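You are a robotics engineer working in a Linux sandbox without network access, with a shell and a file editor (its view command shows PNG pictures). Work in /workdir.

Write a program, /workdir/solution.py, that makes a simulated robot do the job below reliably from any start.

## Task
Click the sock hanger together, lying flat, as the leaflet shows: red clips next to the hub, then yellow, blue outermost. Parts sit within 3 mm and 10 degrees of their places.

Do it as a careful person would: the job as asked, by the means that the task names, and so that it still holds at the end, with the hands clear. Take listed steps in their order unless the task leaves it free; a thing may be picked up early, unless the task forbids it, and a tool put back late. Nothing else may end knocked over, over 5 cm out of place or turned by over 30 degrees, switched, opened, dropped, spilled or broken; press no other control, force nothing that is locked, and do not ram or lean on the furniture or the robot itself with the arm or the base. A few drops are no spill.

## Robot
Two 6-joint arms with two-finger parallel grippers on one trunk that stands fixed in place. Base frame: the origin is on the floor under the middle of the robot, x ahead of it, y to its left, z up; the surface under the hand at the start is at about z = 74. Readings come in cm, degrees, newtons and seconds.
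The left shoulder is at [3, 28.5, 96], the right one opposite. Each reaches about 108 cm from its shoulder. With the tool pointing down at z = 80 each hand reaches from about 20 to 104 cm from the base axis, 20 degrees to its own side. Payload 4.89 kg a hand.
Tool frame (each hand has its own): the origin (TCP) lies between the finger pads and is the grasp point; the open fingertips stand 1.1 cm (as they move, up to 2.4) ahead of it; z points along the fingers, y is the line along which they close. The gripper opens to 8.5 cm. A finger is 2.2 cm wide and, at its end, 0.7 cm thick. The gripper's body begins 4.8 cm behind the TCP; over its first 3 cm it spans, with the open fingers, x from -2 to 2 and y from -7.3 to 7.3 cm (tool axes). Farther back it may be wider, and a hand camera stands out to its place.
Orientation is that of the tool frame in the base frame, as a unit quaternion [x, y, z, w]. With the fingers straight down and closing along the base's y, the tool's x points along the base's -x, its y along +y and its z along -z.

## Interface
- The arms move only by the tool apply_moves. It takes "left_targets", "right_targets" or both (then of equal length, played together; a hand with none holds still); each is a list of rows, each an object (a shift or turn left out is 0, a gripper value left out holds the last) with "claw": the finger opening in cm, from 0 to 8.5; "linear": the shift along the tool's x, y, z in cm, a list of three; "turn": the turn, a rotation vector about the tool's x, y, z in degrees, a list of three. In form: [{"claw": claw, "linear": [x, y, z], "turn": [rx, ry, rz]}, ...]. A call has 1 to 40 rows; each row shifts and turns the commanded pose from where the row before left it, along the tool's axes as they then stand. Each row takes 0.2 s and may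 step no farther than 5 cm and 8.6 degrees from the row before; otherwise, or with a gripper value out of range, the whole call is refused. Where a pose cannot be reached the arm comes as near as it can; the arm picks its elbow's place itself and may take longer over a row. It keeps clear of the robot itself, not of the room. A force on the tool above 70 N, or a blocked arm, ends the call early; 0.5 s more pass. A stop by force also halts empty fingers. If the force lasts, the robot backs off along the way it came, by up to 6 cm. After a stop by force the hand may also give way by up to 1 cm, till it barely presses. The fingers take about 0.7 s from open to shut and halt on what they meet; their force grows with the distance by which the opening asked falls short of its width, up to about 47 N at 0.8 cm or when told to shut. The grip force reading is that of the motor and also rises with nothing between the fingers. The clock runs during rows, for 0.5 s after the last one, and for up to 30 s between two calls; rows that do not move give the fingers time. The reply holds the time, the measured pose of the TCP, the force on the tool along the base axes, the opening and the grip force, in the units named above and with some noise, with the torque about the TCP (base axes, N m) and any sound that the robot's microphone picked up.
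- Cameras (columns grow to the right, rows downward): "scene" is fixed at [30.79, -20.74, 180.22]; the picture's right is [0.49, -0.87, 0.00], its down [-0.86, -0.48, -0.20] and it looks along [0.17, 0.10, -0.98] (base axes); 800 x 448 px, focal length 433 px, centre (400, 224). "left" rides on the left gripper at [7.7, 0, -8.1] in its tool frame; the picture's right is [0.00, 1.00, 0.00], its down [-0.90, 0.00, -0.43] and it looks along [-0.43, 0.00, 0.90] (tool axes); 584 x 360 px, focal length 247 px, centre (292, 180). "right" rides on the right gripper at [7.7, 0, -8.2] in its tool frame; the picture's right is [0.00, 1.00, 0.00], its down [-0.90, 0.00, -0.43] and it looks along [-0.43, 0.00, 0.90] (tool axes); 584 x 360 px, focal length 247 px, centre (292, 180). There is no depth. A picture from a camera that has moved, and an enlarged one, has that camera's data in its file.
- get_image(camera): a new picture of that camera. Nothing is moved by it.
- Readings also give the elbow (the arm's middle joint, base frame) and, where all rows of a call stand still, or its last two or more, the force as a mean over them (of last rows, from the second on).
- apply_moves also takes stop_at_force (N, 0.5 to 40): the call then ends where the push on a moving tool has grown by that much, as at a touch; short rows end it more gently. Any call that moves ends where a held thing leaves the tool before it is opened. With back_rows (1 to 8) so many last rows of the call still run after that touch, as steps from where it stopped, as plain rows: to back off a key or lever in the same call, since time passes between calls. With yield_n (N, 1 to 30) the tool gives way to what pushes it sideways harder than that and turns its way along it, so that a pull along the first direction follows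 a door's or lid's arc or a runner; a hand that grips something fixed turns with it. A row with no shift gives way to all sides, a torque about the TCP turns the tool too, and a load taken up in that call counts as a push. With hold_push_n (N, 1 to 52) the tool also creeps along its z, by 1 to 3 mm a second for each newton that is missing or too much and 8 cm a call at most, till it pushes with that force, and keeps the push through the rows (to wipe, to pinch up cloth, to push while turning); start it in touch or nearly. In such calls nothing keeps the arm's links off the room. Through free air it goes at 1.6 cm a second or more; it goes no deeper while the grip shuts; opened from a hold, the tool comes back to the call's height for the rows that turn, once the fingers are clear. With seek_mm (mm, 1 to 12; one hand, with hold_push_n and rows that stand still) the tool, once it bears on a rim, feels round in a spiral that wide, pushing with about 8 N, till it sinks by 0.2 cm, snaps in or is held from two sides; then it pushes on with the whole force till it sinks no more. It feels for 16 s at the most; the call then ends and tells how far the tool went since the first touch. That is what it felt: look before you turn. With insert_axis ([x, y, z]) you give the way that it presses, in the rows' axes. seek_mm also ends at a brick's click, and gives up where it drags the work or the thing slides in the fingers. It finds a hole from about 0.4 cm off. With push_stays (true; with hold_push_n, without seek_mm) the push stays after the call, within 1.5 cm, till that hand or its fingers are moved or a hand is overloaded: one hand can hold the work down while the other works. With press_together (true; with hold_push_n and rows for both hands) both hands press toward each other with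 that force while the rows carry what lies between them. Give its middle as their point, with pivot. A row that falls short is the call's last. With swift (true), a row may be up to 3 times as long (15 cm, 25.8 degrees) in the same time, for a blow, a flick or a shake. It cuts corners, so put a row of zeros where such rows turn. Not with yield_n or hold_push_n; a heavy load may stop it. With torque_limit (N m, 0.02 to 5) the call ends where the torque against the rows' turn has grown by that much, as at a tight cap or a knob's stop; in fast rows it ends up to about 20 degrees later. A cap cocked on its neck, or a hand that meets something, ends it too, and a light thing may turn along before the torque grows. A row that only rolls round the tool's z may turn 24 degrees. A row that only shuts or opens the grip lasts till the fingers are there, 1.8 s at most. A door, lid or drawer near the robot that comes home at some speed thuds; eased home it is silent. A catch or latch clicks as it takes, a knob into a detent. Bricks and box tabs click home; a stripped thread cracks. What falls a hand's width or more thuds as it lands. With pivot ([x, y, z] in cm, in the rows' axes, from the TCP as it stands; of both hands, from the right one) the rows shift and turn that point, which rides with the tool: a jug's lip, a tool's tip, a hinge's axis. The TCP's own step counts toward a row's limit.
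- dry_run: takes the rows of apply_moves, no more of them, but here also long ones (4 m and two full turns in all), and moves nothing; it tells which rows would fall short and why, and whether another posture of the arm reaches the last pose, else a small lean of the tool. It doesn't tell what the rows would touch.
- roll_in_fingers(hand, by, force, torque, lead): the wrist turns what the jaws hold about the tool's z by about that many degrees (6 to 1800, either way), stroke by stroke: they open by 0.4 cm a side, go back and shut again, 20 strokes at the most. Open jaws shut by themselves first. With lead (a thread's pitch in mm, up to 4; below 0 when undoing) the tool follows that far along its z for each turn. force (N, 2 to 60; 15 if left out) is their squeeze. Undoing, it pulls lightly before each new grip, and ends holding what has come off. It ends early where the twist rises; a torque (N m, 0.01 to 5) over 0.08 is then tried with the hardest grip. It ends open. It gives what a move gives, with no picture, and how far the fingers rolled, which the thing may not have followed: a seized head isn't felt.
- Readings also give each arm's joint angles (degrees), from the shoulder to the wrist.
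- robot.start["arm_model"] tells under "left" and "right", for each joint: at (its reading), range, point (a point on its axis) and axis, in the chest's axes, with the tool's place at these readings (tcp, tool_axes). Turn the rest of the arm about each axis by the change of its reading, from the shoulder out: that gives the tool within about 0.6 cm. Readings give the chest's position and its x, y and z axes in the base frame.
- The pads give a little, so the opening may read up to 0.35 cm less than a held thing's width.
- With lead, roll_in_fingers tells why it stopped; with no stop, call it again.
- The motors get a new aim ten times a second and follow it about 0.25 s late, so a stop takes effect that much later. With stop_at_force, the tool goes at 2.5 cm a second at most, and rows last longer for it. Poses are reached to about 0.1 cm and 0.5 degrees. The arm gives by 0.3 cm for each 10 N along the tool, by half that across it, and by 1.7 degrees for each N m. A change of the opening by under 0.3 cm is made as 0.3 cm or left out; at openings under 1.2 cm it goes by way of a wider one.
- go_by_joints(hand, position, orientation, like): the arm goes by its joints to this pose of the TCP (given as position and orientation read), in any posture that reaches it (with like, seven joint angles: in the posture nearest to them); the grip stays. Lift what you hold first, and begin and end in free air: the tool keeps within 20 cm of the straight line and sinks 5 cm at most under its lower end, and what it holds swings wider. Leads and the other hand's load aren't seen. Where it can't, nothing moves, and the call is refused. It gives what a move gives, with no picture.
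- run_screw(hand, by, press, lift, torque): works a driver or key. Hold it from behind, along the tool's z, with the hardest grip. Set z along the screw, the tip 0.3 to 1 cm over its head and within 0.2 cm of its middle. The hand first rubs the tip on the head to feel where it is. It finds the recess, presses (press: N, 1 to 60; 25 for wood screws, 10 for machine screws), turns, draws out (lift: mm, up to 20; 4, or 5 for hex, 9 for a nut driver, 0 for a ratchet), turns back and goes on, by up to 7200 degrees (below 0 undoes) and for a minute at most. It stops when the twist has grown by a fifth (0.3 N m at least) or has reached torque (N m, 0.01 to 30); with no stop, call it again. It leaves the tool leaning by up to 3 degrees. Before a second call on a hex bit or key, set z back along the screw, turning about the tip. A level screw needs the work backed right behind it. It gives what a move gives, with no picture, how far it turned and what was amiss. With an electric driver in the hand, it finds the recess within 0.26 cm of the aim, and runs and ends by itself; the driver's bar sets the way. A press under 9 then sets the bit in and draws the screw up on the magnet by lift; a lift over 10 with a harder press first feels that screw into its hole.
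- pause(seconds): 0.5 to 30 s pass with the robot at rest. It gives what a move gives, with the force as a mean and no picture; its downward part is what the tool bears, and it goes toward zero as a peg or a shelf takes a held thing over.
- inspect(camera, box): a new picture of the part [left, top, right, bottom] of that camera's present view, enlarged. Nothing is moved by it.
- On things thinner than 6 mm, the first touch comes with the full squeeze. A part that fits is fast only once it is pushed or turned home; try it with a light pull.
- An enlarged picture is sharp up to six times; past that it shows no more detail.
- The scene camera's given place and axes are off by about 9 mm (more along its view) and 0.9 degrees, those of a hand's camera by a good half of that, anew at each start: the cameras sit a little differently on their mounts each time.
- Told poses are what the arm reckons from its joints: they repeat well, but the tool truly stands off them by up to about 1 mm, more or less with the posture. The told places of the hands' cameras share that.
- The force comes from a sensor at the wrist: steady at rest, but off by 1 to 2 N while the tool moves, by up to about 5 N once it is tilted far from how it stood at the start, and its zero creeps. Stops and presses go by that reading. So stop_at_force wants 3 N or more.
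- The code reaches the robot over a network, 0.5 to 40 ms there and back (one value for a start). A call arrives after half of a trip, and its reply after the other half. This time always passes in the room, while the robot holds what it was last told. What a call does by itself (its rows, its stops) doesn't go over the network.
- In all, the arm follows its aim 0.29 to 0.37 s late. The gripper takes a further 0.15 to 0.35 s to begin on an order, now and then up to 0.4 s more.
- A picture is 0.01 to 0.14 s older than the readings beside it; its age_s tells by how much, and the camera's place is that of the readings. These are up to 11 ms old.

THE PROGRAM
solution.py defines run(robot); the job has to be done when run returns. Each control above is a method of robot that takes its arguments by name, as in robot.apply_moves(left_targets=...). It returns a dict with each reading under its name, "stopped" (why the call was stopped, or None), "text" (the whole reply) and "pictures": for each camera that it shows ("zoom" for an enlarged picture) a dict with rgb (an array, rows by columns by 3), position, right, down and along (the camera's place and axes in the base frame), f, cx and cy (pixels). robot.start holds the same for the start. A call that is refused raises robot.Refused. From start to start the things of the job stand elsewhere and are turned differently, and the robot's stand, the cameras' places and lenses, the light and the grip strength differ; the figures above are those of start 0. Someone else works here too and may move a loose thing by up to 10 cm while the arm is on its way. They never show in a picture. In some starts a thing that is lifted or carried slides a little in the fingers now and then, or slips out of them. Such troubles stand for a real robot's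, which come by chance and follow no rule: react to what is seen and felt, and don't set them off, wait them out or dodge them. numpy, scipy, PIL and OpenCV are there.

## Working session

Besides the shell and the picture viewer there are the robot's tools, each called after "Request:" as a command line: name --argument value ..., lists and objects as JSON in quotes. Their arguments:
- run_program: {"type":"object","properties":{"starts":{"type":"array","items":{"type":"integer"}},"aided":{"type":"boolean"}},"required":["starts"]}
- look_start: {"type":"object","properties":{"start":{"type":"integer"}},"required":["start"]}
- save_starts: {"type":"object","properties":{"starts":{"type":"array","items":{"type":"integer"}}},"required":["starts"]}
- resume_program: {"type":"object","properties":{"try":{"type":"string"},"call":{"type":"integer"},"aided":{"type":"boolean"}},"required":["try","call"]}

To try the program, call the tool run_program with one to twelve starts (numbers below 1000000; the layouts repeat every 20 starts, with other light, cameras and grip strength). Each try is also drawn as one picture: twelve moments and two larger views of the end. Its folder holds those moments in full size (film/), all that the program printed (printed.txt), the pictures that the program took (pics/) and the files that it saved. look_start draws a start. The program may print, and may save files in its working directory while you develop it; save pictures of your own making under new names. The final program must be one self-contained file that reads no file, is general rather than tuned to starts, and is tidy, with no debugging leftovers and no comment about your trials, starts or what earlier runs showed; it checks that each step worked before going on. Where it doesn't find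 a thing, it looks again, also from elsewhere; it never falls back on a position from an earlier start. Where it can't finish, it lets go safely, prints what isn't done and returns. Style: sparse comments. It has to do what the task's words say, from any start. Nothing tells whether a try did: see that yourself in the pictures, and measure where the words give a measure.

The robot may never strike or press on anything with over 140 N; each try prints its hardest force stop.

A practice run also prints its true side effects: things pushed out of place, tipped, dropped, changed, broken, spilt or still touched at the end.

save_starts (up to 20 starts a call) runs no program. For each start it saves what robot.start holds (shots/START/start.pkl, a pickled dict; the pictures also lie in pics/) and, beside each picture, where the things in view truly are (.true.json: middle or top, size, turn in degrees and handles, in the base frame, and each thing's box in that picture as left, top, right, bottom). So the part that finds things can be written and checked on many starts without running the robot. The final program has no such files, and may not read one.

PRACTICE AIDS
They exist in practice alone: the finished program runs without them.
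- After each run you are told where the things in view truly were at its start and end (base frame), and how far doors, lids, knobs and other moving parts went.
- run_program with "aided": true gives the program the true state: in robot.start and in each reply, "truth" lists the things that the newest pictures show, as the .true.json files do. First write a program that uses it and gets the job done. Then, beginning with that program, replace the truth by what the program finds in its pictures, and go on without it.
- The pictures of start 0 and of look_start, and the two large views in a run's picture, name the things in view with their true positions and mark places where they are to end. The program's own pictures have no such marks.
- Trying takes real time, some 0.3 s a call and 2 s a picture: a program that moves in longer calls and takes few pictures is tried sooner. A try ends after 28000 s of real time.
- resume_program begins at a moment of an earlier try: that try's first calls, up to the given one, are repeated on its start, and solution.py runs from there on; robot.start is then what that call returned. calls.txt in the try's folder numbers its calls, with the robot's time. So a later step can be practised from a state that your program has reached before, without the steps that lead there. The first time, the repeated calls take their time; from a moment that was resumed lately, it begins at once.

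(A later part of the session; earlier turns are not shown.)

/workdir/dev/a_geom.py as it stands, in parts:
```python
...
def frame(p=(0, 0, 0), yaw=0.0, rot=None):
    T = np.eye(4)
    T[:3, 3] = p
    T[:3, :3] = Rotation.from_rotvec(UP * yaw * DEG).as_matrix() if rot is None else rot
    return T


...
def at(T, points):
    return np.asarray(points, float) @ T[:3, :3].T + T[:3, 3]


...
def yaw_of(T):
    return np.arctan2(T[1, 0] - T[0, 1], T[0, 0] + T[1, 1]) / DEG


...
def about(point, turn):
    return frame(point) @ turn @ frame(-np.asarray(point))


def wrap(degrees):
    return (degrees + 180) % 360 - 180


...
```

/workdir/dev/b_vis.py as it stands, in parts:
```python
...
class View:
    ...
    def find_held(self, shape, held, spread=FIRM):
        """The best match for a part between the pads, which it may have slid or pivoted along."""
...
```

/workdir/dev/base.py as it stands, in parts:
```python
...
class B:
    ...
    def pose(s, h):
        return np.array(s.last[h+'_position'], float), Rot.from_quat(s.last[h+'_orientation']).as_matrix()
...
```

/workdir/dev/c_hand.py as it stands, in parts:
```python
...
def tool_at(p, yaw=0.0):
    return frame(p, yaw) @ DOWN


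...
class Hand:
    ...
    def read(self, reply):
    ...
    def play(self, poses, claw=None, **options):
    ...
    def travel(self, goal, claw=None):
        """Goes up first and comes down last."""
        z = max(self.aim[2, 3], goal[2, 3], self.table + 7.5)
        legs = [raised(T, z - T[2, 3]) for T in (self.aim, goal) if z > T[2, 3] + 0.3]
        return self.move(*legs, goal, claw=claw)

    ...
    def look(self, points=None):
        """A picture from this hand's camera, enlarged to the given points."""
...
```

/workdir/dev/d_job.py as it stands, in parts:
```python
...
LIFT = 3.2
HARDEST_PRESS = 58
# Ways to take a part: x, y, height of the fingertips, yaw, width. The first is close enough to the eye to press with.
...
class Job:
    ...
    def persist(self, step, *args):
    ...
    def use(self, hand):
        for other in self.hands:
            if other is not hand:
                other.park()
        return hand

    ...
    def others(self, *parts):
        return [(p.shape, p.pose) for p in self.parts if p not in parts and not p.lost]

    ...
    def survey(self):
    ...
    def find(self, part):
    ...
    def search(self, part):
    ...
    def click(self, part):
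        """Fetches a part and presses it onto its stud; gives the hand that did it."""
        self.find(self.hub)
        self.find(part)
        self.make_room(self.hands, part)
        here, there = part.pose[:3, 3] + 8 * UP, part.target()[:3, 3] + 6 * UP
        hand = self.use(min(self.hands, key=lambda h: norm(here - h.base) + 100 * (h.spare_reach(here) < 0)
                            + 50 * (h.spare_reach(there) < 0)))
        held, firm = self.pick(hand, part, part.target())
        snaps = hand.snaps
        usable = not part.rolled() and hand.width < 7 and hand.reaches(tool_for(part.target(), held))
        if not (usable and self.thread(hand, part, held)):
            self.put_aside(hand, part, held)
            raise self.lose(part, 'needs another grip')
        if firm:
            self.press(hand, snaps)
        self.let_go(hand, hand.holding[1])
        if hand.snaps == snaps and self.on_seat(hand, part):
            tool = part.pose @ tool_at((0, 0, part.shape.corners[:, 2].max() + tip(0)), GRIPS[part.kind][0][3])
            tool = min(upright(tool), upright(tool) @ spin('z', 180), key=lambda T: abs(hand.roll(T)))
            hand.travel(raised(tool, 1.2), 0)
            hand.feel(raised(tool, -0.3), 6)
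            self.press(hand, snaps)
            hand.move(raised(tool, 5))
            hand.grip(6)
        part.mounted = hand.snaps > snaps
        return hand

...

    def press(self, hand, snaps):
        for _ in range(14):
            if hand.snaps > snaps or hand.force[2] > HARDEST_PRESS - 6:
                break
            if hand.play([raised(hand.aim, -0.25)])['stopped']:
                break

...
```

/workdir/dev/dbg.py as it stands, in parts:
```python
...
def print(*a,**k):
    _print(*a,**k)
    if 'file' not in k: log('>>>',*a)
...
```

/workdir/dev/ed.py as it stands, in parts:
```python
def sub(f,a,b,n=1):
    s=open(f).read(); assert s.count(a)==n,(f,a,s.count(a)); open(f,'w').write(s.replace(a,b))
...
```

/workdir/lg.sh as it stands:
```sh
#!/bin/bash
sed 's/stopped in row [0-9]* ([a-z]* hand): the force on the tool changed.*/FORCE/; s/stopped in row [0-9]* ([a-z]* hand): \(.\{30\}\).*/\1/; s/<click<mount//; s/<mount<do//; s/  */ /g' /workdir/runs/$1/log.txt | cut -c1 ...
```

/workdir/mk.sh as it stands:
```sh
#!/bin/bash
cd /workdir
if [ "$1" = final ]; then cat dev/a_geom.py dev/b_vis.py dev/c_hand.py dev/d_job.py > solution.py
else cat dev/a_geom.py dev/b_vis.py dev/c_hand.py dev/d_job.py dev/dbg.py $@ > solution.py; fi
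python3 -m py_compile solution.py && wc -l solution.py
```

View /workdir/runs/017_start110/film.png

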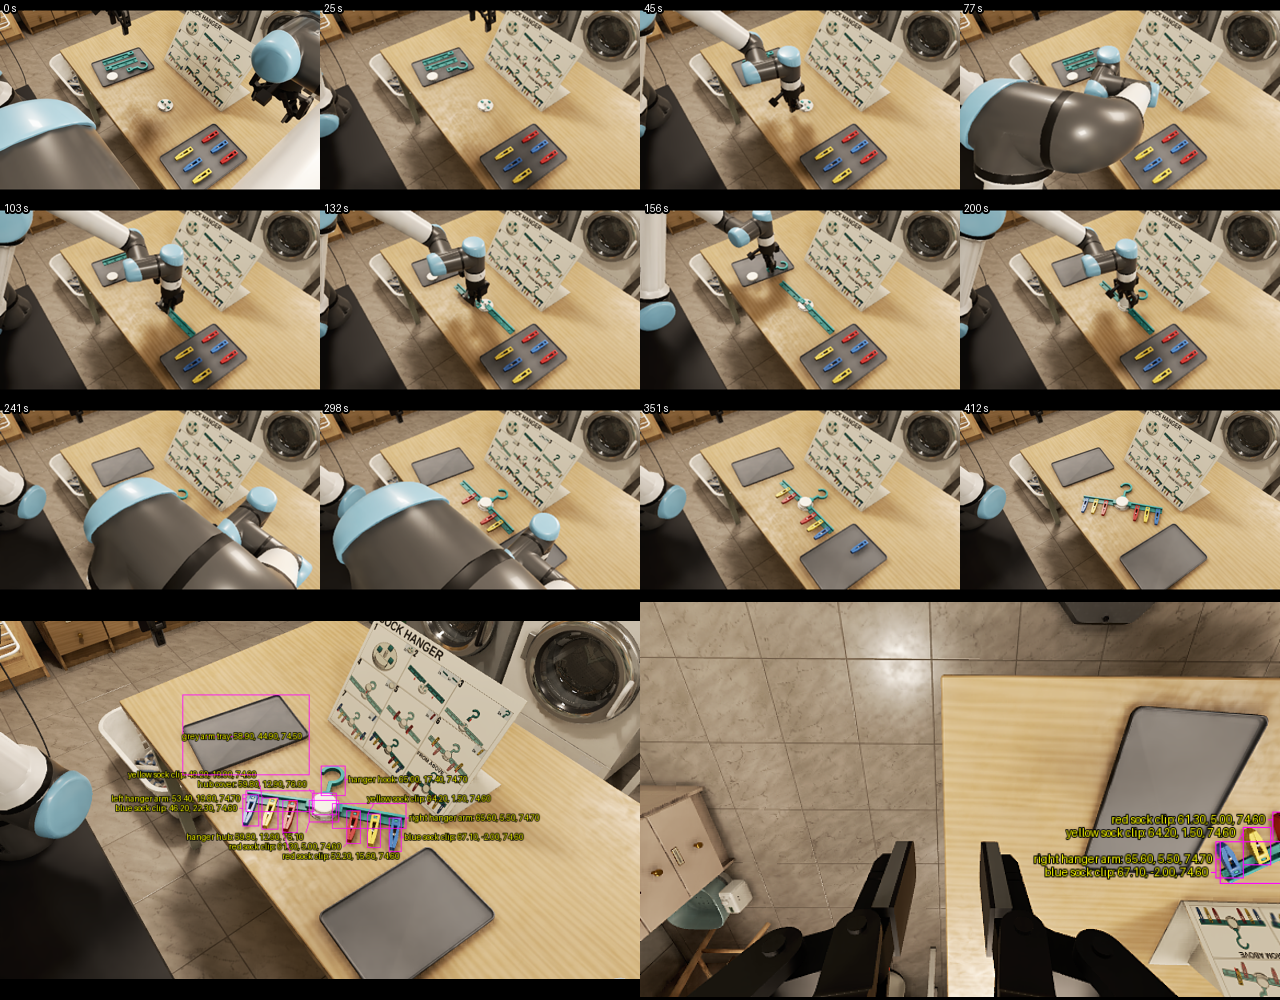

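```bash
cd /workdir && head -c 1500 shots/0/pics/000_scene.true.json; echo; ls shots/0/pics; W=170 ./lg.sh 016_start40 | grep -v "^ t[0-9]" | sed -n 1,200p | grep -n "on_seat\|CHECK\|THREAD\|thread\|MOUNTED" | head -90
```

```text
{"time_s": 0.0, "things": [{"name": "hanger hub", "centre": [60.3, -6.0, 75.0], "size": [7.0, 7.0, 2.1], "yaw": -111.0, "tilt": 0, "foot_top_z": [74.0, 76.1], "box": [391, 161, 418, 188]}, {"name": "left hanger arm", "centre": [57.4, 31.4, 75.2], "size": [17.0, 2.7, 1.4], "yaw": 7.0, "tilt": 0, "foot_top_z": [74.5, 75.9], "box": [254, 84, 290, 146]}, {"name": "right hanger arm", "centre": [57.7, 26.0, 75.2], "size": [17.0, 2.7, 1.4], "yaw": 7.0, "tilt": 0, "foot_top_z": [74.5, 75.9], "box": [273, 93, 310, 154]}, {"name": "hanger hook", "centre": [64.5, 20.9, 75.2], "size": [5.8, 11.2, 1.4], "yaw": -83.0, "tilt": 0, "foot_top_z": [74.5, 75.9], "box": [309, 91, 338, 131]}, {"name": "hub cover", "centre": [51.1, 19.4, 75.0], "size": [5.4, 5.4, 1.0], "yaw": -83.0, "tilt": 0, "foot_top_z": [74.5, 75.5], "box": [290, 146, 311, 168]}, {"name": "red sock clip", "centre": [64.3, -32.1, 75.1], "size": [1.8, 7.9, 1.2], "yaw": -85.0, "tilt": 0, "foot_top_z": [74.5, 75.7], "box": [495, 193, 513, 224]}, {"name": "yellow sock clip", "centre": [52.1, -43.5, 75.1], "size": [1.8, 7.9, 1.2], "yaw": -85.0, "tilt": 0, "foot_top_z": [74.5, 75.7], "box": [515, 258, 533, 290]}, {"name": "blue sock clip", "centre": [51.7, -38.4, 75.1], "size": [1.8, 7.9, 1.2], "yaw": -85.0, "tilt": 0, "foot_top_z": [74.5, 75.7], "box": [495, 249, 513, 281]}, {"name": "red sock clip", "centre": [65.1, -42.5, 75.1], "size": [1.8, 7.9, 1.2], "yaw": -85.0, "tilt": 0, "foot_top_z": [74.5, 75.7], "box": [534, 210, 552, 241
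000_left.json
000_left.png
000_left.true.json
000_right.json
000_right.png
000_right.true.json
000_scene.json
000_scene.png
000_scene.true.json
34: ov028 thread held right arm score 0.94 n 185 moved [0.01 0.00 -0.00 | 0.0 0.0 0.0]
35: ov029 thread hub score 0.81 n 281 moved [0.01 -0.01 -0.00 | 0.2 0.0 0.1] at [60.32 -5.96 73.99] yaw -111.3 tilt 0.2
36: THREAD True above seat [0.01 0.13 0.11 | 0.1 -0.1 -0.1]
37: ov030 on_seat right arm score 0.95 n 188 moved [-0.13 0.05 -0.06 | -0.1 -0.1 -0.0] at [59.65 -7.82 73.94] yaw -111.3 tilt 0.1
38: ov031 on_seat hub score 0.89 n 202 moved [-0.16 0.04 -0.00 | 0.0 0.1 0.2] at [60.41 -5.82 73.99] yaw -111.0 tilt 0.1
39: CHECK right arm True
40:MOUNTED right arm real 152
84: ov074 thread held left arm score 0.89 n 195 moved [0.00 0.00 -0.00 | 0.0 -0.0 0.0]
85: ov075 thread hub score 0.89 n 207 moved [-0.02 0.01 0.00 | -0.0 0.1 0.2] at [60.43 -5.81 74. ] yaw -110.9 tilt 0.1
86: THREAD True above seat [-0.01 0.10 0.14 | -0.0 0.5 0.0]
87: ov076 on_seat left arm score 0.96 n 223 moved [-0.16 0.07 -0.01 | 0.3 0.2 -0.0] at [61.3 -3.72 73.98] yaw -110.9 tilt 0.3
88: ov077 on_seat hub score 0.89 n 66 moved [-0.16 0.04 -0.00 | -0.0 -0.0 -0.5] at [60.53 -5.67 74. ] yaw -111.4 tilt 0.0
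89: CHECK left arm True
90:MOUNTED left arm real 242
94: ov081 thread held hook score 0.88 n 189 moved [-0.01 0.01 -0.00 | -0.0 -0.0 -0.0]
95: ov082 thread hub score 0.94 n 165 moved [0.01 0.03 -0.00 | -0.1 -0.0 0.2] at [60.55 -5.69 73.99] yaw -111.2 tilt 0.1
96: THREAD True above seat [-0.01 -0.02 0.11 | 0.1 -0.0 0.2]
97: ov083 on_seat hook score 0.95 n 192 moved [-0.04 -0.01 -0.03 | 0.0 0.3 0.3] at [62.8 -6.51 73.97] yaw -110.8 tilt 0.3
98: ov084 on_seat hub score 0.94 n 127 moved [-0.03 -0.03 -0.00 | -0.0 0.0 0.3] at [60.53 -5.65 73.99] yaw -110.8 tilt 0.0
99: CHECK hook True
100:MOUNTED hook real 293
104: ov088 thread held cover score 0.81 n 88 moved [0.00 -0.00 0.00 | 0.0 -0.0 0.0]
105: ov089 thread hub score 0.98 n 173 moved [0.02 0.02 0.01 | -0.0 -0.0 -0.1] at [60.54 -5.67 74. ] yaw -110.9 tilt 0.0
106: THREAD True above seat [0.04 -0.06 0.12 | 0.0 0.1 -0.1]
107: ov090 on_seat cover score 0.84 n 97 moved [0.04 -0.07 0.00 | -0.2 0.1 3.0] at [60.46 -5.68 75.44] yaw -107.9 tilt 0.2
108: ov091 on_seat hub score 0.79 n 63 moved [0.04 -0.09 -0.00 | 0.0 -0.0 0.4] at [60.44 -5.68 74. ] yaw -110.5 tilt 0.0
109: CHECK cover True
110:MOUNTED cover real 340
114: ov095 thread held clip score 0.97 n 160 moved [-0.00 -0.00 -0.00 | 0.0 0.0 0.0]
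115: ov096 thread right arm score 0.84 n 156 moved [0.08 -0.00 0.00 | -0.1 -0.1 -0.3] at [59.67 -7.72 74. ] yaw -110.9 tilt 0.2
116: THREAD True above seat [-0.10 0.01 0.17 | 0.2 0.2 0.0]
117: ov097 on_seat clip score 0.96 n 201 moved [-0.12 0.02 0.03 | 0.9 0.2 -0.1] at [ 57.21 -12.01 74.02] yaw -111.0 tilt 1.0
118: ov098 on_seat right arm score 0.86 n 157 moved [-0.11 0.00 -0.00 | 0.0 0.1 -0.1] at [59.71 -7.62 73.99] yaw -111.0 tilt 0.1
119: CHECK red clip of the right arm True
120:MOUNTED red clip of the right arm real 384
124: ov102 thread held clip score 0.97 n 159 moved [-0.00 -0.00 -0.00 | 0.0 -0.0 0.0]
125: ov103 thread left arm score 0.93 n 149 moved [0.01 0.02 0.00 | -0.1 0.1 0.8] at [61.24 -3.72 73.99] yaw -110.2 tilt 0.2
126: THREAD True above seat [-0.04 0.10 0.15 | 0.5 0.1 -0.1]
127: ov104 on_seat clip score 0.94 n 200 moved [-0.05 0.11 0.03 | 0.9 -0.0 0.0] at [62.33 1.26 74.02] yaw -110.2 tilt 0.9
128: ov105 on_seat left arm score 0.90 n 179 moved [-0.05 0.07 -0.00 | -0.1 0.0 -0.0] at [61.32 -3.69 73.99] yaw -110.2 tilt 0.1
129: CHECK red clip of the left arm True
130:MOUNTED red clip of the left arm real 419
134: ov109 thread held clip score 0.99 n 158 moved [-0.00 -0.00 0.00 | 0.0 0.0 0.0]
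135: ov110 thread right arm score 0.91 n 130 moved [0.04 -0.19 -0.00 | -0.1 0.1 -0.7] at [59.68 -7.61 73.99] yaw -110.9 tilt 0.1
136: THREAD True above seat [0.04 -0.05 0.15 | -0.2 -0.3 -0.2]
137: ov111 on_seat clip score 1.00 n 212 moved [-0.03 -0.02 0.07 | 0.3 0.1 -0.0] at [ 55.54 -16.16 74.06] yaw -110.9 tilt 0.4
138: ov112 on_seat right arm score 0.77 n 184 moved [-0.02 0.04 0.00 | -0.1 0.1 -0.3] at [59.73 -7.6 73.99] yaw -111.2 tilt 0.1
139: CHECK yellow clip of the right arm True
140:MOUNTED yellow clip of the right arm real 452
144: ov116 thread held clip score 0.99 n 158 moved [-0.01 0.01 0.02 | 2.1 -0.1 0.2]
145: ov117 thread left arm score 0.94 n 147 moved [0.01 0.12 0.00 | -0.1 0.1 0.8] at [61.36 -3.74 73.99] yaw -110.5 tilt 0.1
146: THREAD True above seat [-0.08 0.07 0.19 | 1.9 -0.0 0.3]
147: ov118 on_seat clip score 1.00 n 201 moved [-0.05 0.09 0.05 | 0.0 0.3 -0.1] at [64.05 5.46 74.03] yaw -110.6 tilt 0.3
148: ov119 on_seat left arm score 0.82 n 201 moved [-0.04 0.02 0.00 | -0.1 0.0 -0.4] at [61.4 -3.71 73.99] yaw -110.9 tilt 0.1
149: CHECK yellow clip of the left arm True
150:MOUNTED yellow clip of the left arm real 491
154: ov123 thread held clip score 0.98 n 160 moved [-0.00 0.00 -0.00 | 0.1 0.0 0.0]
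155: ov124 thread right arm score 0.85 n 119 moved [0.01 -0.26 0.00 | -0.0 -0.0 -0.8] at [59.66 -7.56 73.99] yaw -111.6 tilt 0.0
156: THREAD True above seat [-0.06 0.05 0.13 | 0.3 0.2 0.2]
157: ov125 on_seat clip score 0.99 n 211 moved [0.00 0.03 0.04 | 0.5 -0.6 0.3] at [ 53.79 -20.3 74.03] yaw -111.3 tilt 0.8
158: ov126 on_seat right arm score 0.93 n 95 moved [-0.02 0.03 -0.00 | -0.0 0.1 0.0] at [59.7 -7.56 73.99] yaw -111.6 tilt 0.1
159: CHECK blue clip of the right arm True
160:MOUNTED blue clip of the right arm real 523
164: ov130 thread held clip score 0.99 n 160 moved [0.00 -0.01 -0.00 | 0.0 0.0 -0.1]
165: ov131 thread left arm score 0.82 n 121 moved [0.05 0.21 0.00 | -0.1 0.0 0.7] at [61.42 -3.77 73.99] yaw -110.9 tilt 0.1
166: THREAD True above seat [0.03 0.01 0.15 | 0.0 -0.1 -0.1]
167: ov132 on_seat clip score 1.00 n 211 moved [-0.03 0.02 0.03 | 0.2 -0.3 -0.1] at [65.69 9.61 74.02] yaw -111.0 tilt 0.3
168: ov133 on_seat left arm score 0.97 n 92 moved [-0.03 0.02 -0.00 | -0.0 -0.2 -0.1] at [61.44 -3.75 73.98] yaw -111.0 tilt 0.2
169: CHECK blue clip of the left arm True
170:MOUNTED blue clip of the left arm real 557
```

```bash
cd /workdir && cut -c1-200 runs/017_start110/calls.txt | sed -n 205,240p
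```

```text
205 341.4 s apply_moves
206 343.5 s apply_moves
207 343.5 s inspect
208 350.7 s apply_moves
209 356.0 s apply_moves
210 356.0 s inspect
211 357.8 s apply_moves
212 360.1 s apply_moves
213 362.0 s apply_moves
214 362.0 s inspect
215 365.2 s apply_moves
216 366.6 s apply_moves
217 367.9 s apply_moves
218 370.0 s apply_moves
219 370.0 s inspect
220 375.4 s apply_moves
221 380.5 s apply_moves
222 380.6 s inspect
223 382.7 s apply_moves
224 385.0 s apply_moves
225 386.7 s apply_moves
226 386.7 s inspect
227 391.6 s apply_moves
228 391.6 s inspect
229 393.5 s apply_moves
230 397.2 s apply_moves
231 398.1 s apply_moves
232 399.0 s apply_moves
233 399.9 s apply_moves
234 400.8 s apply_moves
235 402.7 s apply_moves
236 404.8 s apply_moves
237 404.9 s inspect
238 412.5 s apply_moves
```

```bash
mkdir -p /workdir/dev/truth && cd /workdir && cat > dev/truth/017.txt <<'EOF'
101 H 61.8 -0.6 -71 L 58.4 8.2 -71 R 64.7 -9.6 -70 K 68.2 1.6 -71 C 60.5 -8.6 54.3 9.0 52.8 13.3 55.8 4.8 62.0 -12.9 63.5 -17.1
102 H 47.2 10.0 -75 L 44.5 19.0 -75 R 49.4 0.9 -75 K 53.8 11.8 -75 C 45.3 2.2 40.4 20.2 39.2 24.5 41.6 15.8 46.5 -2.2 47.7 -6.5
109 H 64.5 -1.7 -94 L 64.8 7.7 -93 R 63.6 -11.0 -94 K 71.3 -2.1 -94 C 60.1 -8.5 61.3 10.1 61.6 14.6 61.1 5.6 59.8 -13.0 59.5 -17.5
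110 H 59.8 12.9 -49 L 53.4 19.8 -48 R 65.6 5.5 -50 K 65.0 17.4 -49 C 61.3 5.0 49.2 19.0 67.1 -2.0 52.2 15.6 64.2 1.5 46.2 22.3
112 H 59.9 -0.3 -60 L 54.9 7.6 -59 R 64.4 -8.6 -59 K 65.8 3.1 -60 C 60.1 -8.4 50.7 7.7 48.4 11.6 53.0 3.8 62.4 -12.3 64.7 -16.2
114 H 62.3 6.1 -55 L 56.6 13.6 -54 R 67.4 -1.9 -56 K 67.9 10.0 -56 C 63.1 -2.0 52.4 13.2 68.1 -9.4 55.1 9.6 65.6 -5.7 49.8 16.9
116 H 67.9 7.9 -74 L 65.0 16.8 -73 R 70.4 -1.2 -72 K 74.5 9.8 -74 C 66.3 -0.1 60.9 17.9 69.0 -8.6 62.2 13.6 67.6 -4.3 59.6 22.2
117 H 54.8 13.9 -90 L 54.3 23.3 -89 R 54.5 4.5 -90 K 61.6 14.0 -90 C 50.9 6.8 50.9 2.3 50.9 -2.2 50.8 21.0 50.7 25.4 50.6 29.9
118 H 48.1 -1.2 -84 L 46.9 8.2 -85 R 48.9 -10.5 -83 K 54.9 -0.4 -84 C 45.0 -8.6 43.1 10.0 46.1 -17.6 43.5 5.5 45.5 -13.1 42.7 14.5
135 H 47.5 -0.7 -84 L 46.1 8.6 -83 R 48.1 -10.1 -85 K 54.3 0.1 -84 C 44.3 -8.1 42.2 10.3 45.1 -17.1 42.8 5.8 44.7 -12.6 41.7 14.8
147 H 42.8 4.4 -101 L 44.3 13.7 -101 R 40.8 -4.8 -101 K 49.5 3.2 -100 C 37.7 -1.8 41.1 16.5 42.0 21.0 40.3 12.1 36.9 -6.2 36.0 -10.7
159 H 61.4 8.5 -75 L 58.7 17.5 -75 R 63.6 -0.6 -75 K 68.0 10.3 -75 C 59.5 0.6 54.7 18.7 61.9 -8.1 55.8 14.3 60.7 -3.7 53.5 23.1
EOF
cat > dev/tr.py <<'EOF'
import sys,numpy as np
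for l in open(sys.argv[1]):
    t=l.split(); f=lambda i,n:np.array(t[i:i+n],float)
    H,L,R,K,C=f(2,3),f(6,3),f(10,3),f(14,3),f(18,12).reshape(6,2)
    def loc(p,yaw):
        a=np.radians(yaw); return (p-H[:2])@np.array([[np.cos(a),-np.sin(a)],[np.sin(a),np.cos(a)]])
    c=loc(C,H[2]); c=c[np.argsort(c[:,0])]
    e=c-np.c_[[-16.1,-11.6,-7.1,7.1,11.6,16.1],[-3.875]*6]
    arms=loc(np.array([L[:2],R[:2]]),H[2])-[(-9.4,-0.25),(9.4,-0.25)]
    print(t[0],'clip dy mm',np.round(e[:,1]*10,1),'dx',np.round(e[:,0]*10,1),'arms',np.round(arms[:,1]*10,1),'hook',np.round((loc(K[:2],H[2])-(0,6.85))*10,1),'yaw',L[2]-H[2],R[2]-H[2],'worst %.1f'%(10*np.hypot(*e.T).max()))
EOF
python3 dev/tr.py dev/truth/017.txt
```

```text
101 clip dy mm [-1.1 -0.9 -0.4  0.4  0.6  1.1] dx [0.3 0.8 0.4 0.4 0.9 0.5] arms [-1.   0.6] hook [ 0.  -0.8] yaw 0.0 1.0 worst 1.2
102 clip dy mm [-1.  -0.5 -0.3  0.2  0.4  0.9] dx [ 0.2 -0.1  0.5 -0.6  0.  -0.3] arms [-0.3  0.2] hook [-0.3 -0.1] yaw 0.0 0.0 worst 1.0
109 clip dy mm [-1.5 -1.4 -0.3 -0.4 -0.3 -0.1] dx [ 0.4  0.5  0.5 -0.1  0.   0.1] arms [-1.1  0. ] hook [-0.8 -0.4] yaw 1.0 0.0 worst 1.6
110 clip dy mm [-2.2 -1.2 -0.9 -1.8 -2.8 -3.9] dx [ 0.8  0.4  0.8 -1.5 -1.1 -0.7] arms [-0.5 -2.3] hook [0.2 0.3] yaw 1.0 -1.0 worst 4.0
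112 clip dy mm [-1.3 -0.9 -0.5 -0.   0.4  0.8] dx [0.4 0.7 1.  0.1 0.4 0.7] arms [-1.3 -0. ] hook [ 0.1 -0.4] yaw 1.0 1.0 worst 1.4
114 clip dy mm [-1.7 -1.6 -0.2 -1.2 -1.9 -2.6] dx [ 0.8  1.1  1.  -0.1 -0.4 -0.8] arms [-1.2 -1.6] hook [ 0.2 -0.3] yaw 1.0 -1.0 worst 2.8
116 clip dy mm [-1.6 -1.  -0.3  1.3  2.2  3.8] dx [0.7 0.6 0.5 1.5 0.4 0.6] arms [-0.8  1.4] hook [-0.1  0.2] yaw 1.0 2.0 worst 3.9
117 clip dy mm [-3.2 -2.2 -1.2 -0.2 -0.2 -0.2] dx [1. 1. 0. 0. 0. 0.] arms [-2.5 -0.5] hook [-1.  -0.5] yaw 1.0 0.0 worst 3.4
118 clip dy mm [1.5 0.7 0.  0.2 0.5 1.7] dx [-0.8 -0.6 -0.4 -0.6 -0.4  0. ] arms [0.4 0.7] hook [-0.8 -0. ] yaw -1.0 1.0 worst 1.7
135 clip dy mm [-2.7 -2.5 -1.2 -0.8 -1.5 -2.3] dx [ 0.8  1.1  1.4 -0.8 -0.6 -0.4] arms [-1.7 -1.4] hook [-0.8 -0. ] yaw 1.0 -1.0 worst 2.8
147 clip dy mm [-0.8 -1.  -0.5  0.5  1.1  0.8] dx [-0.4  0.5  0.2 -0.4 -0.7  0.2] arms [-0.5  0.4] hook [-1.  -0.4] yaw 0.0 0.0 worst 1.3
159 clip dy mm [ 0.2  0.4 -0.3 -0.   0.4  0.6] dx [-0.5  0.1  0.5  0.4  0.   0.6] arms [-0.3  0.2] hook [-0.3 -0.1] yaw 0.0 0.0 worst 0.9
```

```bash
cd /workdir && cat > dev/yawtab.py <<'EOF'
import re,sys,glob,numpy as np
for run in sorted(sum([glob.glob(f'/workdir/runs/{p}_*') for p in sys.argv[1:]],[])):
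    try: L=open(run+'/log.txt').read().split('\n')
    except: continue
    out=[];lr=[]
    for i,l in enumerate(L):
        if l.startswith(('MOUNTED right arm','MOUNTED left arm')):
            back=L[:i][::-1]
            th=next(x for x in back if 'THREAD' in x)
            hub=next(x for x in back if 'on_seat hub' in x); arm=next(x for x in back if re.search('on_seat \w+ arm',x))
            thub=next(x for x in back if 'thread hub' in x)
            y=lambda s:float(re.search(r'yaw (\S+)',s)[1])
            mv=re.search(r'moved \[(\S+) (\S+)',hub)
            t=re.search(r'\[(\S+) (\S+) (\S+) \| (\S+) (\S+) (\S+)\]',th)
            out.append('%s thr(%5s %5s %4s) hubmv(%5s %5s %4.1f) rel %4.1f'%(l[8],t[1],t[2],t[6],mv[1],mv[2],y(hub)-y(thub),y(arm)-y(hub)))
        m=re.search(r'thread (left|right) arm score \S+ n \d+ moved \[\S+ \S+ \S+ \| \S+ \S+ (\S+)\]',l)
        if m and 'held' not in l: lr.append(float(m[2])*(1 if m[1]=='left' else -1))
    print(run[-11:],' | '.join(out),'L-R %.1f'%np.median(lr[1:]) if len(lr)>1 else '')
EOF
python3 -W ignore dev/yawtab.py 012 016
```

```text
/012_start1 r thr(-0.05  0.05  0.5) hubmv(-0.12  0.07  0.8) rel -0.7 | l thr( 0.04  0.01 -0.1) hubmv(-0.10  0.05 -0.4) rel  0.2 L-R 0.9
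012_start10 r thr(-0.02  0.04 -0.1) hubmv(-0.14  0.02  1.3) rel -1.4 | l thr( 0.06  0.05  0.0) hubmv(-0.08  0.07 -0.7) rel  0.7 L-R 2.1
012_start11 r thr( 0.04 -0.02  0.2) hubmv( 0.10  0.06 -0.1) rel  0.4 | l thr(-0.02  0.02 -0.1) hubmv( 0.06  0.08 -0.8) rel  0.8 L-R 0.1
012_start12 r thr( 0.00 -0.05 -0.2) hubmv( 0.08  0.08 -0.3) rel -0.1 | l thr( 0.01  0.08 -0.0) hubmv( 0.13  0.20 -1.2) rel  1.2 L-R 1.1
012_start13 r thr( 0.03  0.03  0.1) hubmv( 0.01  0.01  0.0) rel  0.0 | l thr( 0.06 -0.01 -0.2) hubmv(-0.01 -0.05  0.9) rel -1.2 L-R -1.2
012_start14 r thr(-0.02  0.12  0.1) hubmv( 0.12  0.10  0.1) rel  0.1 | l thr( 0.03  0.00 -0.0) hubmv( 0.13 -0.00 -0.3) rel  0.2 L-R 0.3
012_start15  
/012_start2 r thr( 0.03  0.04  0.1) hubmv(-0.09  0.07  1.1) rel -1.1 | l thr(-0.00 -0.04 -0.2) hubmv(-0.08  0.04  0.0) rel  0.1 L-R 1.0
/012_start4 r thr(-0.00 -0.01 -0.0) hubmv(-0.13  0.06  0.8) rel -0.8 | l thr(-0.02  0.02  0.2) hubmv(-0.13  0.10 -0.5) rel  0.7 L-R 1.5
/012_start6 r thr(-0.02  0.08 -0.1) hubmv(-0.05 -0.03 -1.2) rel  1.0 | l thr( 0.13  0.07  0.0) hubmv( 0.08 -0.05  0.5) rel -0.3 L-R -1.3
/012_start7 r thr( 0.03  0.03 -0.2) hubmv(-0.12 -0.02  0.1) rel -0.2 | l thr(-0.00  0.02  0.1) hubmv(-0.15 -0.03  0.1) rel  0.0 L-R 0.3
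/012_start9 r thr( 0.00  0.02  0.0) hubmv(-0.07 -0.02 -0.2) rel  0.3 | l thr( 0.04  0.10 -0.1) hubmv( 0.08 -0.02 -0.4) rel  0.2 L-R 0.0
016_start15 r thr( 0.02 -0.00  0.1) hubmv( 0.04 -0.06 -1.5) rel  1.4 | l thr( 0.01  0.08 -0.1) hubmv( 0.10 -0.05  0.1) rel  0.0 L-R -1.4
016_start19 r thr(-0.05 -0.00 -0.0) hubmv( 0.06  0.01 -0.7) rel  0.6 | l thr( 0.00  0.02 -0.2) hubmv( 0.04 -0.29  0.1) rel -0.1 L-R -0.7
016_start22 r thr( 0.00 -0.01 -0.1) hubmv( 0.09  0.09  0.0) rel -0.3 | l thr(-0.03  0.01 -0.1) hubmv( 0.04  0.05 -0.7) rel  0.7 L-R 1.1
016_start24 r thr(-0.04  0.02 -0.3) hubmv(-0.12 -0.10  0.0) rel  0.0 | l thr( 0.10  0.03 -0.2) hubmv( 0.03  0.05  0.4) rel -0.5 L-R -0.4
016_start27 r thr( 0.01  0.06  0.2) hubmv(-0.13  0.03  0.4) rel  0.0 | l thr( 0.06  0.03 -0.1) hubmv(-0.08 -0.03  0.2) rel -0.4 L-R -0.4
016_start40 r thr( 0.01  0.13 -0.1) hubmv(-0.16  0.04  0.3) rel -0.3 | l thr(-0.01  0.10  0.0) hubmv(-0.16  0.04 -0.5) rel  0.5 L-R 0.8
016_start43 r thr( 0.02 -0.04 -0.0) hubmv(-0.03 -0.06 -1.0) rel  1.0 | l thr( 0.02 -0.04  0.0) hubmv( 0.02 -0.06  0.7) rel -0.7 L-R -1.8
016_start45 r thr(-0.05  0.00 -0.3) hubmv(-0.05 -0.05 -0.8) rel  0.6 | l thr( 0.02  0.06  0.3) hubmv(-0.09  0.04  0.2) rel  0.4 L-R -0.4
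016_start48 r thr( 0.03  0.04  0.2) hubmv( 0.16  0.19 -0.1) rel  0.1 | l thr(-0.02 -0.01 -0.3) hubmv( 0.11 -0.03 -0.3) rel  0.3 L-R 0.2
016_start51 r thr( 0.02  0.02 -0.2) hubmv(-0.11  0.02 -0.2) rel  0.2 | l thr(-0.04 -0.04 -0.1) hubmv(-0.17 -0.03  0.1) rel -0.3 L-R -0.6
016_start53 r thr( 0.03  0.08 -0.1) hubmv( 0.04  0.06  0.2) rel -0.1 | l thr( 0.04  0.04 -0.3) hubmv( 0.03  0.02 -0.6) rel  0.4 L-R 0.5
/016_start6 r thr(-0.02 -0.03  0.3) hubmv(-0.11  0.04  0.1) rel  0.1 | l thr(-0.00  0.08  0.1) hubmv( 0.03  0.01  0.8) rel -0.7 L-R -0.7
```

```bash
cd /workdir && W=190 ./lg.sh 016_start40 | grep -n "" | sed -n '/ov026/,/MOUNTED right/p' | cut -c1-190
```

```text
55: ov026 measure right arm score 0.87 n 417 moved [-0.30 -0.08 0.02 | -0.3 -1.1 -0.6] at [50.64 25.43 74.01] yaw 7.0 tilt 1.2
56: t91 l move<pick<click [51.77 25.61 79.36] yaw 7 miss [ 0.06 0.03 -0.04] F [-0.5 0.4 0.3] w 3.6 
57: t93 l feel<pick<click [51.8 25.63 77.45] yaw 7 miss [ 0.09 0.05 -0.05] F [-0.4 0.8 -0.1] w 3.6 
58: t94 l grip<pick<click [51.8 25.63 77.45] yaw 7 miss [ 0.09 0.05 -0.05] F [-0.2 1.3 0.2] w 2.21 
59: ov027 pick held right arm score 0.92 n 180 moved [0.01 0.10 0.00 | 0.0 -0.1 -0.4]
60: t100 l move<carry<thread [ 56.04 -10.69 80.16] yaw -111 miss [-0. 0.02 -0.02] F [-0.3 0.6 -0.6] w 2.21 
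61: ov028 thread held right arm score 0.94 n 185 moved [0.01 0.00 -0.00 | 0.0 0.0 0.0]
62: ov029 thread hub score 0.81 n 281 moved [0.01 -0.01 -0.00 | 0.2 0.0 0.1] at [60.32 -5.96 73.99] yaw -111.3 tilt 0.2
63: t102 l move<thread<thread [59.06 -9.19 80.16] yaw -111 miss [ 0.07 -0.02 -0.02] F [-1. 0.4 -0.5] w 2.21 
64: t105 l feel<thread<thread [59.1 -9.23 77.09] yaw -111 miss [ 0.09 -0.05 0.41] F [-0.8 0.7 1. ] w 2.21 FORCE
65: THREAD True above seat [0.01 0.13 0.11 | 0.1 -0.1 -0.1]
66: t106 l press [59.11 -9.23 77.08] yaw -111 miss [0.01 0. 0.24] F [-0.8 0.8 4.3] w 2.21 
67: t107 l press [59.11 -9.22 77.07] yaw -111 miss [0.01 0.01 0.48] F [-0.7 0.3 10.4] w 2.21 
68: t108 l press [59.14 -9.23 77.07] yaw -111 miss [0.04 0. 0.73] F [-3.2 2.6 15. ] w 2.21 
69: t109 l press [59.13 -9.24 77.06] yaw -111 miss [ 0.03 -0.01 0.97] F [-1.9 3.1 20.3] w 2.21 
70: t109 l press [59.15 -9.25 77.06] yaw -111 miss [ 0.05 -0.02 1.22] F [-4.5 3. 24.9] w 2.21 
71: t110 l press [59.15 -9.26 77.05] yaw -111 miss [ 0.05 -0.03 1.46] F [-4. 4.5 28.6] w 2.21 
72: t111 l press [59.11 -9.24 76.97] yaw -111 miss [ 0.01 -0.01 1.63] F [-5.7 6.4 33.4] w 2.21 ['heard: snap']
73: t113 l let_go [59.1 -9.24 76.97] yaw -111 miss [-0.01 0. 0. ] F [-0.2 0.3 0.1] w 3.2 
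74: t115 l move<let_go<click [59.07 -9.16 81.37] yaw -111 miss [-0.04 0.08 -1.6 ] F [-0.5 0.5 -0.6] w 3.2 
75: ov030 on_seat right arm score 0.95 n 188 moved [-0.13 0.05 -0.06 | -0.1 -0.1 -0.0] at [59.65 -7.82 73.94] yaw -111.3 tilt 0.1
76: ov031 on_seat hub score 0.89 n 202 moved [-0.16 0.04 -0.00 | 0.0 0.1 0.2] at [60.41 -5.82 73.99] yaw -111.0 tilt 0.1
77: CHECK right arm True
78:MOUNTED right arm real 152
```

```bash
cd /workdir && python3 - <<'EOF'
import re,glob,collections,numpy as np
D=collections.defaultdict(list)
for run in glob.glob('runs/01[246]_*'):
    L=open(run+'/log.txt').read().split('\n')
    for i,l in enumerate(L):
        if 'snap' in l and ' press' in l:
            prev=L[i-1]
            f=re.search(r'F \[(.*?)\]',prev)
            nxt=next((x for x in L[i:] if x.startswith('MOUNTED')),None)
            if f and nxt: D['clip' if 'clip' in nxt else nxt.split(' real')[0]].append(float(f[1].split()[2]))
for k,v in D.items(): print(k,len(v),np.round(np.percentile(v,[0,10,50,90,100]),1))
EOF
cat dev/resume.py dev/ed.py
```

```text
MOUNTED right arm 35 [11.3 15.1 24.3 29.3 32.4]
MOUNTED left arm 34 [13.1 16.3 23.5 30.9 39.5]
MOUNTED hook 35 [15.  19.2 29.2 36.  37.8]
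MOUNTED cover 35 [10.5 12.  16.  21.5 22.8]
clip 197 [ 8.  11.6 18.2 25.7 49.3]


class _Proxy:
    def __init__(self,robot,start): self._r,self.start=robot,start
    def __getattr__(self,k): return getattr(self._r,k)
_init0=Job.__init__
def _i0(self,robot):
    _init0(self,_Proxy(robot,_pickle.load(open('/workdir/shots/15/start.pkl','rb'))))
    r=robot.pause(seconds=0.5)
    for h in self.hands: h.read(r); h.aim=h.pose
Job.__init__=_i0
def sub(f,a,b,n=1):
    s=open(f).read(); assert s.count(a)==n,(f,a,s.count(a)); open(f,'w').write(s.replace(a,b))
def block(f,start,end,new):
    s=open(f).read(); i=s.index(start); j=s.index(end,i); open(f,'w').write(s[:i]+new+s[j:])
A,B,C,D,G=['/workdir/dev/%s.py'%n for n in('a_geom','b_vis','c_hand','d_job','dbg')]
```

```bash
cd /workdir && cp -r dev /tmp/dev_017 && python3 - <<'EOF'
exec(open('/workdir/dev/ed.py').read())
sub(D,'''        if firm:
            self.press(hand, snaps)
''','''        if 'arm' in part.kind:
            self.press(hand, snaps, 7 * firm)
            self.straighten(hand, part, held)
        if firm:
            self.press(hand, snaps)
''')
sub(D,'''    def press(self, hand, snaps):
        for _ in range(14):
            if hand.snaps > snaps or hand.force[2] > HARDEST_PRESS - 6:
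''','''    def straighten(self, hand, part, held):
        """Turns a threaded arm in line with the hub, since the click fixes whatever angle it has."""
        hub = self.hub
        for _ in range(3):
            view = hand.look(at(hub.pose, hub.shape.corners))
            mine = view.find_held(part.shape, held)
            match = view.find(hub.shape, hub.pose, 0.4, blockers=self.others(part, hub) + [(part.shape, mine.pose)])
            off = wrap(yaw_of(match.pose) - yaw_of(mine.pose))
            if min(mine.score, match.score) < 0.7 or not 0.2 < abs(off) < 5:
                return
            hand.play([about(mine.pose[:3, 3], frame(yaw=off)) @ hand.aim] * 2)

    def press(self, hand, snaps, newtons=HARDEST_PRESS):
        for _ in range(14):
            if hand.snaps > snaps or hand.force[2] > newtons:
''')
sub(D,'HARDEST_PRESS = 58','HARDEST_PRESS = 52')
EOF
cat > dev/arms.py <<'EOF'

def _do(self):
    self.parts_all=self.parts
    self.survey()
    first, second = sorted(self.hands, key=lambda hand: norm(hand.base - self.hub.pose[:3, 3]))
    self.persist(self.calibrate, first)
    self.persist(self.make_room, [first])
    if first is not self.hands[0]: self.persist(self.calibrate, second)
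    for part in self.parts[1:3]: self.persist(self.mount, part)
    hand=self.use(self.hands[0]); res=[]
    for yaw in (-50,50):
        hand.travel(tool_at(self.hub.pose[:3,3]+at(frame(yaw=yaw),(4,0,12)),yaw),8.5)
        ys=[]
        for p in self.parts[:3]:
            v=hand.look(at(p.pose,p.shape.corners)); m=v.find(p.shape,p.pose,0.6,blockers=self.others(p)); ys.append(yaw_of(m.pose))
        res.append((wrap(ys[1]-ys[0]),wrap(ys[2]-ys[0])))
    print('REL right,left',np.round(res,2).tolist())
Job.do=_do
EOF
./mk.sh dev/arms.py
```

```text
1319 solution.py
```

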